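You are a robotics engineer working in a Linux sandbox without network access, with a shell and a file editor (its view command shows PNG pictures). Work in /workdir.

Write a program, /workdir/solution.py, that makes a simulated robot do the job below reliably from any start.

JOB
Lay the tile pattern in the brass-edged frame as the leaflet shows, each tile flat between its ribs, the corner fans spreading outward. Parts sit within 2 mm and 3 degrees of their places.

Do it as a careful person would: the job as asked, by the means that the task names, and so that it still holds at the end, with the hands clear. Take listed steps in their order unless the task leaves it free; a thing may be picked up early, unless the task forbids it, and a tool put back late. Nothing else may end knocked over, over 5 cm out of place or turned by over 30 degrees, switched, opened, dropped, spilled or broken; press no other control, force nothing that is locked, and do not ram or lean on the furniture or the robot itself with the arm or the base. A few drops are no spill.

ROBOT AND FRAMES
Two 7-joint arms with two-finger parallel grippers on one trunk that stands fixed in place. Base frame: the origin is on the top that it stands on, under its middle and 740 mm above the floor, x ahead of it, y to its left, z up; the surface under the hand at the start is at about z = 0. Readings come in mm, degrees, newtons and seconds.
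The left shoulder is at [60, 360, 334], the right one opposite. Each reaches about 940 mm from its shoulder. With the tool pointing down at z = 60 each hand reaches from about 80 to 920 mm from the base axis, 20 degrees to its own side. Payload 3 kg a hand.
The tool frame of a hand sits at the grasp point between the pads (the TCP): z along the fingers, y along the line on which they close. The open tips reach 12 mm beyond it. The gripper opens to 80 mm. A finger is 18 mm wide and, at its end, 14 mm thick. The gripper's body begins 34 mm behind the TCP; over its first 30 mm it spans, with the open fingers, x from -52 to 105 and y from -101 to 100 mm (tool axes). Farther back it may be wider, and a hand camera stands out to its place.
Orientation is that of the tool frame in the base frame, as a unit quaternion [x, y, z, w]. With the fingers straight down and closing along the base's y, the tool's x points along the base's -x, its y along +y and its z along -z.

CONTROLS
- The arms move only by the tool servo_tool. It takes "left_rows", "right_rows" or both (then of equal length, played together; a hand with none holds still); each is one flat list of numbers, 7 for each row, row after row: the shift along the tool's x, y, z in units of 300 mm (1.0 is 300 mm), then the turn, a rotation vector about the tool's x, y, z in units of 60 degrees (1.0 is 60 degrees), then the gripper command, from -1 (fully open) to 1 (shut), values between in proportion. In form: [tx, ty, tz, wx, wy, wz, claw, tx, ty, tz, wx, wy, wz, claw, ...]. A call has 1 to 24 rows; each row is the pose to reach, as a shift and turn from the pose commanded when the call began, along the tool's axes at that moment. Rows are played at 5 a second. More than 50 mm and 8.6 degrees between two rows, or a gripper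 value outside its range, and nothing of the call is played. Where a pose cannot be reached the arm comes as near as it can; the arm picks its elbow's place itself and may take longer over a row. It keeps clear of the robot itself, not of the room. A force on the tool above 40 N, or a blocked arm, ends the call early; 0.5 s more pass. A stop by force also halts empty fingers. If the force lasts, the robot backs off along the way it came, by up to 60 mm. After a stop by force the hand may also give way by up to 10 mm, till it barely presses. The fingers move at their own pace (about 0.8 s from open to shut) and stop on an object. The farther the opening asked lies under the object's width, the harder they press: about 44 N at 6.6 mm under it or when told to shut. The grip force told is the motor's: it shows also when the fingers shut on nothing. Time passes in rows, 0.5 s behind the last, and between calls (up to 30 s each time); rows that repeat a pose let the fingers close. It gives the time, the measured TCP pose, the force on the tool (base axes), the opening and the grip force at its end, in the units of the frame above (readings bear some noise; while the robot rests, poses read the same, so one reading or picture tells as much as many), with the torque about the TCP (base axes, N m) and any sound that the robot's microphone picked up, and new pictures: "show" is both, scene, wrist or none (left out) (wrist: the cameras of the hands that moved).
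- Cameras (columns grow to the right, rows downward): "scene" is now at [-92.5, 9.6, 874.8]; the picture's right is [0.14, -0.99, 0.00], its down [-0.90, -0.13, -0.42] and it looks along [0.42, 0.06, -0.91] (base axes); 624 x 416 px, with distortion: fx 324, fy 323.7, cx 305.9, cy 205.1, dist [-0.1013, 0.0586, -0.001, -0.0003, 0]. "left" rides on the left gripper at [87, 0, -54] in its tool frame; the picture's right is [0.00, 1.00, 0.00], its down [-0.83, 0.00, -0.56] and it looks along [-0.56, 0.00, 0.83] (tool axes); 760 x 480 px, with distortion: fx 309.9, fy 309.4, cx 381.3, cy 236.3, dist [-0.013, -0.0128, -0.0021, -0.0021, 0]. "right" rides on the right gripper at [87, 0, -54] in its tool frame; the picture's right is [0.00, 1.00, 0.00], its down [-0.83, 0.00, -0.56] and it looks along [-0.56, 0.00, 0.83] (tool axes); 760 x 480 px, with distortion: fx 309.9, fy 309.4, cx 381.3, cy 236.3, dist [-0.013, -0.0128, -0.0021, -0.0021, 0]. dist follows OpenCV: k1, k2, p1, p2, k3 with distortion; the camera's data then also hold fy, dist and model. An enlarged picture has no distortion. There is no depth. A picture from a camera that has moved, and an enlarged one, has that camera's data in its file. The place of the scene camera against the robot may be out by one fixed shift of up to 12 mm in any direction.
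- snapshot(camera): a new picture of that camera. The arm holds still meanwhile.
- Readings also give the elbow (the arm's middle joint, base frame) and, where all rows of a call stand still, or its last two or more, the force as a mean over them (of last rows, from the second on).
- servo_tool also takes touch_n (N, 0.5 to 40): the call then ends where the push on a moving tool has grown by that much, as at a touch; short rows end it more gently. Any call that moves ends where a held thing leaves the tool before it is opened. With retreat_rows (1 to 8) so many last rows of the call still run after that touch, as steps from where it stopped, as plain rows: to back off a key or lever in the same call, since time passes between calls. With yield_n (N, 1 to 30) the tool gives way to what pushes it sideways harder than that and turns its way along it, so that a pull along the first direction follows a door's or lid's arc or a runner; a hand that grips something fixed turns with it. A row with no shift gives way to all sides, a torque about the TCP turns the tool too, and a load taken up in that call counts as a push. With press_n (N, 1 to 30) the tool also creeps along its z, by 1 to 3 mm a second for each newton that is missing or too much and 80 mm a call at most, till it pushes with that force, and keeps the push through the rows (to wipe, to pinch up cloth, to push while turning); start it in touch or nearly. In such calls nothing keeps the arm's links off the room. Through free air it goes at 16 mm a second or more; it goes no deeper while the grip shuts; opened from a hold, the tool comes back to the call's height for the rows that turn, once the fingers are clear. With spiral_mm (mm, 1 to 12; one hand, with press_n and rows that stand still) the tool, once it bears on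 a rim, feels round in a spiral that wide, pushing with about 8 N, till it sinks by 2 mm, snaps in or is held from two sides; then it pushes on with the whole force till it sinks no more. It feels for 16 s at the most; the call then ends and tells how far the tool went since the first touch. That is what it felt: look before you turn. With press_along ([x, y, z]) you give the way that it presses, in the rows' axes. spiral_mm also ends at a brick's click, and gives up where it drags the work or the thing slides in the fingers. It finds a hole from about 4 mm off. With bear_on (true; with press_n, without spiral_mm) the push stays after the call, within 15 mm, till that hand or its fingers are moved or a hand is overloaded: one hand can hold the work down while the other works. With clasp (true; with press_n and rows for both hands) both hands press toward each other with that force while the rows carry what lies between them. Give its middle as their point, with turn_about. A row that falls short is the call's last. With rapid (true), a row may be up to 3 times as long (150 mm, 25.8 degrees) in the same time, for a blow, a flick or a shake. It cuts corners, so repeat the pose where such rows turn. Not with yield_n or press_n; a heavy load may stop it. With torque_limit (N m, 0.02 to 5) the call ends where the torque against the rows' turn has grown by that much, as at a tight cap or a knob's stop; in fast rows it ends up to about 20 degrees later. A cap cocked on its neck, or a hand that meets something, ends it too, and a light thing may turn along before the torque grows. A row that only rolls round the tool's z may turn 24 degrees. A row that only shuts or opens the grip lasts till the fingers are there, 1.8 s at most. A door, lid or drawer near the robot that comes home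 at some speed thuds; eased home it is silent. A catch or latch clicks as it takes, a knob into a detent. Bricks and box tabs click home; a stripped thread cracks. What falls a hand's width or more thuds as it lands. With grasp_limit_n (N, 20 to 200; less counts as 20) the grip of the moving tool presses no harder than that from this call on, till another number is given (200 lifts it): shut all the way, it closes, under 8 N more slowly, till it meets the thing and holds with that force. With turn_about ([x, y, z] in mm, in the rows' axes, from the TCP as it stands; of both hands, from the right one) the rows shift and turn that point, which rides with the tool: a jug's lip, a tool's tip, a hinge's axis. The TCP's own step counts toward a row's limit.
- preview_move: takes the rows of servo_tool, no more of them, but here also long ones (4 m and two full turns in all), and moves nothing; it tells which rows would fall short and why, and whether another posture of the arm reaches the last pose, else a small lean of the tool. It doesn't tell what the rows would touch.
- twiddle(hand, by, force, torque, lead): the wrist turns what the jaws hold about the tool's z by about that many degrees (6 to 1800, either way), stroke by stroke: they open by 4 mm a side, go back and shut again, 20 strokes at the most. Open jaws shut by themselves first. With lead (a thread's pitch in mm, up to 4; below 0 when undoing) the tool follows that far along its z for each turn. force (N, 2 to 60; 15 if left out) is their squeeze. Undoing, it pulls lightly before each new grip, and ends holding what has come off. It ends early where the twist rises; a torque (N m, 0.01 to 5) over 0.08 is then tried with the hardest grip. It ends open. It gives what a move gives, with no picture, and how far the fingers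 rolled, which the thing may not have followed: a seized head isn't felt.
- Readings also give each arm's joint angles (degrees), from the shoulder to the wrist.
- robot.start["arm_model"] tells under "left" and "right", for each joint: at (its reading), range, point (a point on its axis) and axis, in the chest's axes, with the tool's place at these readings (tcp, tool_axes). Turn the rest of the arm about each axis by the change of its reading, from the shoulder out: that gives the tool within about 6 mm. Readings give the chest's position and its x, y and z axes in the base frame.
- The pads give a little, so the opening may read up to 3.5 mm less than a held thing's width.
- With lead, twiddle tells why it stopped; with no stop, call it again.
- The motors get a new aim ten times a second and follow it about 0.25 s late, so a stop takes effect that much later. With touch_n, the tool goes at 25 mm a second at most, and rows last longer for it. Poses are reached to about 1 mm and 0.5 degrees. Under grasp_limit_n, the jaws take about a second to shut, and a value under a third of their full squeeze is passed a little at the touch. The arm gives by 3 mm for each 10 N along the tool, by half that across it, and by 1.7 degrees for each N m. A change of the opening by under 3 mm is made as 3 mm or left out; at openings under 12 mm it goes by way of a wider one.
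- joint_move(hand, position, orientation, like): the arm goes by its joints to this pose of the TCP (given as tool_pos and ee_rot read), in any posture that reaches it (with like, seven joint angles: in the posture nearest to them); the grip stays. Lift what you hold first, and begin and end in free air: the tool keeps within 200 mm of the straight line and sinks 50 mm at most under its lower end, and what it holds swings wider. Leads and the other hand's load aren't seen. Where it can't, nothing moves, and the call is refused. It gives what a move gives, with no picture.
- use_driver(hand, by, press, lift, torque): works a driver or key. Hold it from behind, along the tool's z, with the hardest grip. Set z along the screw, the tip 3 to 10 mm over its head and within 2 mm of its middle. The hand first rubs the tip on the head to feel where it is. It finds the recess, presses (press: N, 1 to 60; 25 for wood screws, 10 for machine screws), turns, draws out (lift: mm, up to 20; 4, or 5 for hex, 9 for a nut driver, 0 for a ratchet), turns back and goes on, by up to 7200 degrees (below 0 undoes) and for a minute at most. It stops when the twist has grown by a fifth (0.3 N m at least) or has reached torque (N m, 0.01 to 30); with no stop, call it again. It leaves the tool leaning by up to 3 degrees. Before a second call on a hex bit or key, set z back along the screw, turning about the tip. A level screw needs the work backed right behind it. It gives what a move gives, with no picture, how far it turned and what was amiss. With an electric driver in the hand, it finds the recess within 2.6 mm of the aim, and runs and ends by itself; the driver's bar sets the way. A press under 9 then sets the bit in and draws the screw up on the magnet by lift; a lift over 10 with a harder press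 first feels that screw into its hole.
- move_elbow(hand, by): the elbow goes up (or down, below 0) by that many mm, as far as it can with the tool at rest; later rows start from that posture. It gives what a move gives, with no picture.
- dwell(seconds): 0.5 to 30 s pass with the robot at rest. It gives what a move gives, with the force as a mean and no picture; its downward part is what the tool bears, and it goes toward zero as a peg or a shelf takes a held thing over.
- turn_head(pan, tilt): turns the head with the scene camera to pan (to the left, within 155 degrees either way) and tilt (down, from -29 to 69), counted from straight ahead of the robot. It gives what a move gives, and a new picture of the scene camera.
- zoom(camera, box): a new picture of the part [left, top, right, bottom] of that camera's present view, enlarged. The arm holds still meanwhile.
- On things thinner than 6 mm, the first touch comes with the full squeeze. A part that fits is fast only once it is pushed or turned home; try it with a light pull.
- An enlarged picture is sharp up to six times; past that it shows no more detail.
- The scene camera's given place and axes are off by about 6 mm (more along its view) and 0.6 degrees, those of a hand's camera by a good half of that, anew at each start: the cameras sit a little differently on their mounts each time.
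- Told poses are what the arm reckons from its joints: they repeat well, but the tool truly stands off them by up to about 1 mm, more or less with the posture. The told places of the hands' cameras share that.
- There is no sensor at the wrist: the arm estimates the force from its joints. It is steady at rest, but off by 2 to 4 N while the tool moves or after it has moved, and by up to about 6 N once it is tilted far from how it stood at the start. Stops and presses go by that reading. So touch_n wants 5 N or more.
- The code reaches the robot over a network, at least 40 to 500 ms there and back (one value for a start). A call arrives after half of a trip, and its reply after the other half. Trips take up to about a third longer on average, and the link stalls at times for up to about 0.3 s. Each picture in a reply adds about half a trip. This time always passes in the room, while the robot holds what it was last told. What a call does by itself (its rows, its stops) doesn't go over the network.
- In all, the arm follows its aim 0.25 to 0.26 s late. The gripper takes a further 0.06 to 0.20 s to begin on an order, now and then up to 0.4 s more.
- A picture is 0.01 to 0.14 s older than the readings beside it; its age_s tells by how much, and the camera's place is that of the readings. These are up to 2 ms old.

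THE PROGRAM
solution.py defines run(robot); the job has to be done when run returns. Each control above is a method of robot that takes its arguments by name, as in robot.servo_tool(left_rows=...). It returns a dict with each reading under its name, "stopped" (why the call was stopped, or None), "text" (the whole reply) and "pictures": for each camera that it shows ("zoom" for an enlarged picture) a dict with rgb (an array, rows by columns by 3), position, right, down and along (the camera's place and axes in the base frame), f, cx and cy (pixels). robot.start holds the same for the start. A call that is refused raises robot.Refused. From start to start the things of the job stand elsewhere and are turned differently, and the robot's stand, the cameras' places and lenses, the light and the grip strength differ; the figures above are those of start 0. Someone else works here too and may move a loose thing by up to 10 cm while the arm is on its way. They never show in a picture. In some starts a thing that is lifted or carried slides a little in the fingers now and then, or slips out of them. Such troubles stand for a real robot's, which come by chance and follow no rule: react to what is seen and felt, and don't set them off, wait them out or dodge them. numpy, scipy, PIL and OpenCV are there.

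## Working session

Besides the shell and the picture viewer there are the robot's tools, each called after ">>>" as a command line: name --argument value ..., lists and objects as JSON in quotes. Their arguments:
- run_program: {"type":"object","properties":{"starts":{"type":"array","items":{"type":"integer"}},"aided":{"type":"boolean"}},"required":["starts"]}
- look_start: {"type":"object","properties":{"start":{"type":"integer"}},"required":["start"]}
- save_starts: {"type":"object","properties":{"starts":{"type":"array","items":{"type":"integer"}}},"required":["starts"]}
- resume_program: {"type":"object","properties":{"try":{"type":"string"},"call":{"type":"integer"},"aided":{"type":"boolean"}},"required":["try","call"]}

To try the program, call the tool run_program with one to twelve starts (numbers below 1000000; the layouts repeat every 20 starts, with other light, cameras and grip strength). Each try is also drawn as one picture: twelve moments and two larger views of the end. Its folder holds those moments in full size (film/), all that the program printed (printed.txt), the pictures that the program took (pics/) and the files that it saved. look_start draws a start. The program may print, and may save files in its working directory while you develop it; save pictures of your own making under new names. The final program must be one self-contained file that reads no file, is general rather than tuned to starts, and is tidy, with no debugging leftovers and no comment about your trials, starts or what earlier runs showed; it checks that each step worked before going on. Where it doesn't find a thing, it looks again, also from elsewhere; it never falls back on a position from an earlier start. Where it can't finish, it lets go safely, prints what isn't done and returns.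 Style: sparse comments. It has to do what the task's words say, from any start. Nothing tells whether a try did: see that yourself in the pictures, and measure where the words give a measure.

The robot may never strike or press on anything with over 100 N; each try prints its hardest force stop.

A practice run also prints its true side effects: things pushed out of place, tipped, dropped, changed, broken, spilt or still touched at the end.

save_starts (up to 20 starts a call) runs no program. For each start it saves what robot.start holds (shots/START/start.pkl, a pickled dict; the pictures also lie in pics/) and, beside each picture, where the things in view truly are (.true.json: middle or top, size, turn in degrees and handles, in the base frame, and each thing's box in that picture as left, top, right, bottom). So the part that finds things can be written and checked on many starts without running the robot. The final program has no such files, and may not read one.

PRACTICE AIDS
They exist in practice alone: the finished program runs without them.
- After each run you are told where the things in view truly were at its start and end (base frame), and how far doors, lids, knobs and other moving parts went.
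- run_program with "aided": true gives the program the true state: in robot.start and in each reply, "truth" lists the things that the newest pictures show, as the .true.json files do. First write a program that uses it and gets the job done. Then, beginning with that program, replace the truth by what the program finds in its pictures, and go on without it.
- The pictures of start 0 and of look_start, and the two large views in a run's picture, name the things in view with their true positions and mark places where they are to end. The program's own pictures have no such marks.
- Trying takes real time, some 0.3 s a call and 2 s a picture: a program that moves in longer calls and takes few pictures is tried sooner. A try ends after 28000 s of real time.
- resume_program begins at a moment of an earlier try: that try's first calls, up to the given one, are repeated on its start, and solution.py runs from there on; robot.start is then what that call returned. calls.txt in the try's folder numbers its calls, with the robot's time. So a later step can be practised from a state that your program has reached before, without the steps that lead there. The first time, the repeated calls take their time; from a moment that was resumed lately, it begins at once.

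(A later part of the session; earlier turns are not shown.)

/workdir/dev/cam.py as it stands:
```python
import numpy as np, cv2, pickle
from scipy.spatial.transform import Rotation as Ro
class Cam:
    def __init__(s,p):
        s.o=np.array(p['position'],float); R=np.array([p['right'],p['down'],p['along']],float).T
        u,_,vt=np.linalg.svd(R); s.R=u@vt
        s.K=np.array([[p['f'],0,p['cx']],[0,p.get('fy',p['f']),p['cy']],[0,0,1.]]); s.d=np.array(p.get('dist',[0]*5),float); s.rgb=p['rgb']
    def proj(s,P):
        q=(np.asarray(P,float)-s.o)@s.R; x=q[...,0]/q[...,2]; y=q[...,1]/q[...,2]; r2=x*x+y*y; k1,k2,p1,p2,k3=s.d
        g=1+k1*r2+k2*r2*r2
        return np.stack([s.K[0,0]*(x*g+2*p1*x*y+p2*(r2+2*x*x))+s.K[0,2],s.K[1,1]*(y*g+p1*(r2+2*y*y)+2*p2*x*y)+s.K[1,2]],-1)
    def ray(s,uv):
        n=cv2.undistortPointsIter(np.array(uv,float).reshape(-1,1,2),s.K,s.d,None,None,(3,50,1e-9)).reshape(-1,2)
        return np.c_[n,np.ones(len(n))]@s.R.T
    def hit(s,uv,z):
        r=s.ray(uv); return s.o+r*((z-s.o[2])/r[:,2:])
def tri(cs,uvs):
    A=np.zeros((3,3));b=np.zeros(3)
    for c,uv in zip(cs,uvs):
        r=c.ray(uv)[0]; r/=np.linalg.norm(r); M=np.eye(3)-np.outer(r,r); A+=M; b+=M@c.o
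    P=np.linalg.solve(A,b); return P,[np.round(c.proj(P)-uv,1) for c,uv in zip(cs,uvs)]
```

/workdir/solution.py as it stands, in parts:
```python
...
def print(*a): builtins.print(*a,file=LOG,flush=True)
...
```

View /workdir/dev/a.png

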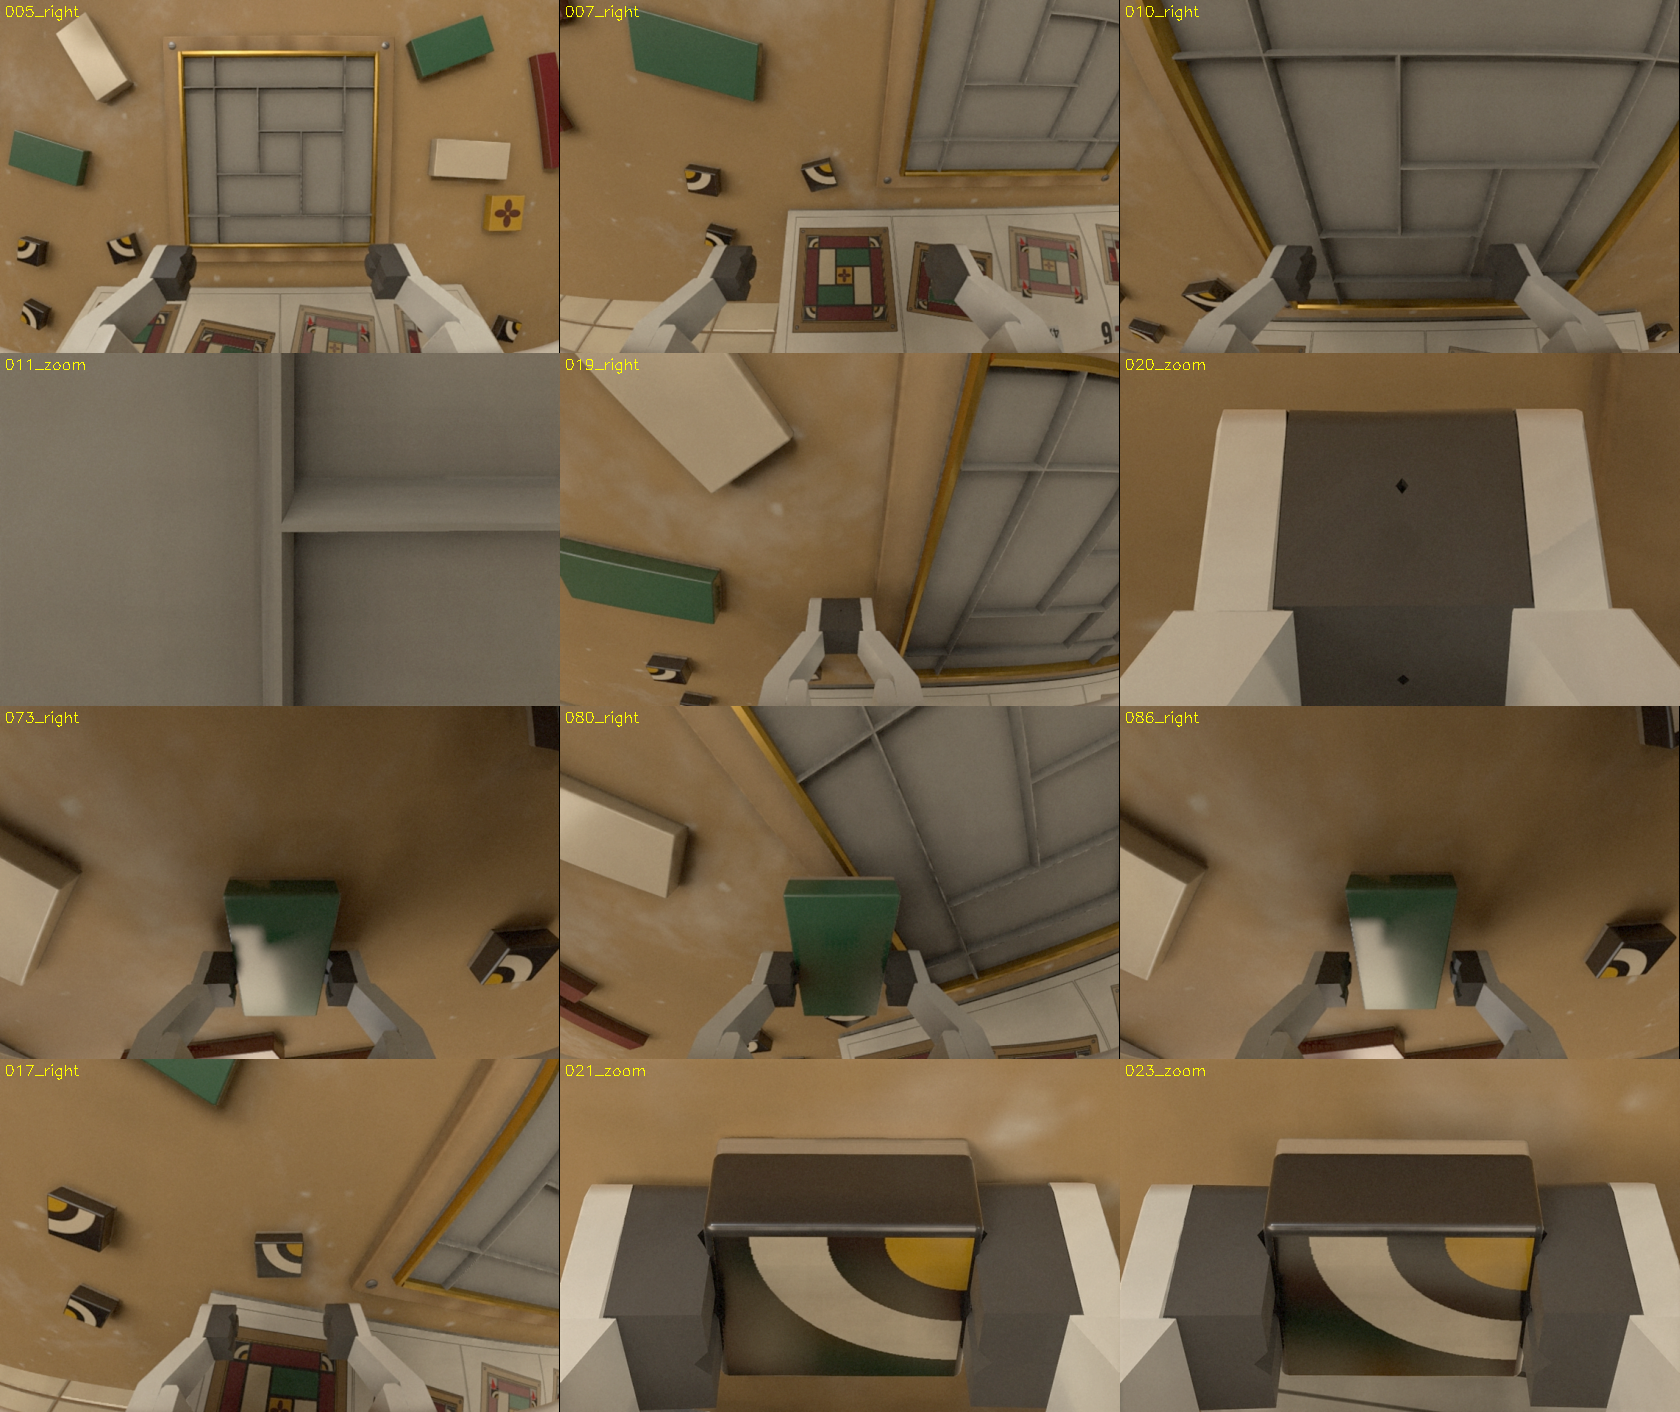

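```bash
cd /workdir; df -h . | tail -1; head -20 runs/008_start0/calls.txt | cut -c1-200; cat > dev/t9.py <<'E'
import sys; sys.path.insert(0,'dev')
from cam import *; from layouts import things
np.set_printoptions(precision=2,suppress=True,linewidth=170)
for s in range(20):
    st=pickle.load(open(f'shots/{s}/start.pkl','rb')); print(s,st['left_tool_pos'],st['right_tool_pos'],st['head pan, tilt'],st['left_ee_rot'])
ims=[]
for s in (0,1,2,7,11,14,17,19):
    L=pickle.load(open(f'runs/008_start{s}/log.pkl','rb'))
    row=[]
    for l in [L[2],L[11],L[-1]]:
        im=cv2.GaussianBlur(l['pic']['rgb'].astype(np.float32),(0,0),.8); im=cv2.resize(im,(380,240),interpolation=cv2.INTER_AREA)
        g=np.log(im+6); u=g[...,0]-g[...,1]; v=g[...,2]-g[...,1]
        m=(u>.15)&(u<.5)&(v<-.25)&(v>-.8); t=np.median(g[m],0); print(s,np.exp(t)-6,end=' ')
        g=g-t; u=g[...,0]-g[...,1]; v=g[...,2]-g[...,1]
        H=np.histogram2d(-v.ravel(),u.ravel(),240,[[-1.2,1.2],[-1.2,1.2]],)[0]
        C=np.stack([np.histogram2d(-v.ravel(),u.ravel(),240,[[-1.2,1.2],[-1.2,1.2]],weights=im[...,k].ravel())[0] for k in range(3)],-1)/np.maximum(H,1)[...,None]
        C=np.where(H[...,None]>0,C*1.3,255); C[::20,::2]=128; C[::2,::20]=128
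        row+=[im*1.3,C]
    print(); ims.append(np.hstack(row))
cv2.imwrite('dev/a.png',np.clip(np.vstack(ims),0,255).astype(np.uint8)[...,::-1])
E
python3 dev/t9.py
```

```text
/dev/vda        252G  2.1G   80G   3% /
1 2.1 s servo_tool
2 3.7 s servo_tool
3 5.9 s servo_tool
4 8.5 s servo_tool
5 11.3 s servo_tool
6 13.9 s servo_tool
7 15.3 s turn_head
8 15.7 s zoom
9 16.2 s zoom
10 16.6 s zoom
11 19.6 s servo_tool
12 22.6 s servo_tool
13 22.9 s snapshot
14 24.8 s servo_tool
15 25.1 s snapshot
16 28.7 s servo_tool
17 29.0 s snapshot
18 32.5 s servo_tool
19 32.8 s snapshot
20 34.4 s servo_tool
0 [600.1, 263.5, 283.4] [510.5, -155.8, 316.7] [8.1, 65.0] [0.0, 1.0, 0.0, 0.0]
1 [524.6, 446.4, 342.2] [629.3, -134.9, 306.2] [15.0, 64.6] [0.0, 1.0, 0.0, 0.001]
2 [521.6, 423.5, 250.2] [555.1, -71.9, 278.2] [12.2, 58.8] [0.0, 1.0, 0.0, 0.0]
3 [526.2, 200.2, 326.0] [629.0, -262.9, 286.3] [-6.8, 61.3] [0.0, 1.0, 0.0, 0.001]
4 [618.8, 247.3, 288.0] [497.1, -278.4, 305.1] [5.1, 61.3] [0.0, 1.0, 0.0, 0.001]
5 [549.7, 188.0, 309.8] [603.4, -317.6, 348.4] [10.9, 63.0] [0.0, 1.0, 0.0, 0.0]
6 [596.5, 174.1, 306.8] [468.3, -269.2, 304.6] [24.7, 60.8] [0.0, 1.0, 0.0, 0.0]
7 [646.7, 181.3, 247.6] [473.5, -355.9, 291.4] [-13.9, 60.1] [0.0, 1.0, 0.0, 0.0]
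8 [489.7, 271.3, 255.3] [596.3, -294.1, 268.0] [8.0, 60.3] [0.0, 1.0, 0.0, 0.0]
9 [494.2, 263.1, 263.4] [512.8, -225.4, 286.4] [21.8, 64.2] [0.0, 1.0, 0.0, 0.0]
10 [553.4, 84.3, 340.9] [547.6, -377.6, 276.1] [-7.4, 64.3] [0.0, 1.0, 0.0, 0.0]
11 [495.8, 200.7, 316.3] [591.1, -311.2, 298.5] [-6.5, 61.7] [0.0, 1.0, 0.0, 0.0]
12 [559.0, 414.7, 242.3] [625.3, -121.0, 241.0] [15.8, 59.3] [-0.001, 1.0, -0.001, -0.001]
13 [483.6, 325.0, 328.9] [559.6, -123.7, 252.9] [14.0, 62.5] [-0.001, 1.0, 0.0, -0.001]
14 [676.8, 176.3, 312.6] [532.8, -331.4, 306.1] [-11.2, 64.7] [-0.001, 1.0, 0.0, -0.001]
15 [536.4, 208.2, 272.6] [527.4, -267.3, 296.3] [-3.2, 60.3] [0.0, 1.0, 0.0, 0.0]
16 [538.6, 205.4, 267.4] [520.5, -351.3, 309.3] [-4.1, 61.3] [0.0, 1.0, 0.0, 0.001]
17 [651.8, 204.5, 334.0] [595.3, -268.0, 298.1] [-1.2, 62.3] [-0.002, 1.0, 0.0, 0.0]
18 [546.2, 269.9, 276.2] [529.2, -238.5, 346.1] [12.9, 61.7] [-0.001, 1.0, -0.001, -0.001]
19 [612.9, 119.7, 347.5] [422.1, -294.4, 265.1] [-2.0, 62.0] [0.0, 1.0, 0.0, 0.0]
0 [103.06  71.85  37.74] 0 [96.99 68.77 35.76] 0 [101.52  72.83  38.34] 
1 [122.33  88.77  47.06] 1 [116.79  80.28  41.78] 1 [133.87  92.66  49.72] 
2 [98.43 69.74 39.32] 2 [74.31 50.65 27.1 ] 2 [81.5  57.84 31.53] 
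7 [105.01  73.81  38.1 ] 7 [115.49  82.84  44.97] 7 [123.53  85.76  46.52] 
11 [132.61  89.9   46.65] 11 [133.8   95.99  52.01] 11 [135.09  98.83  55.96] 
14 [132.73  93.39  49.46] 14 [128.22  97.06  55.29] 14 [160.72 124.44  72.25] 
17 [101.86  72.85  37.99] 17 [82.85 61.72 32.54] 17 [93.84 68.29 36.34] 
19 [101.52  73.27  38.77] 19 [66.01 48.14 23.62] 19 [90.49 67.12 36.12] 
```

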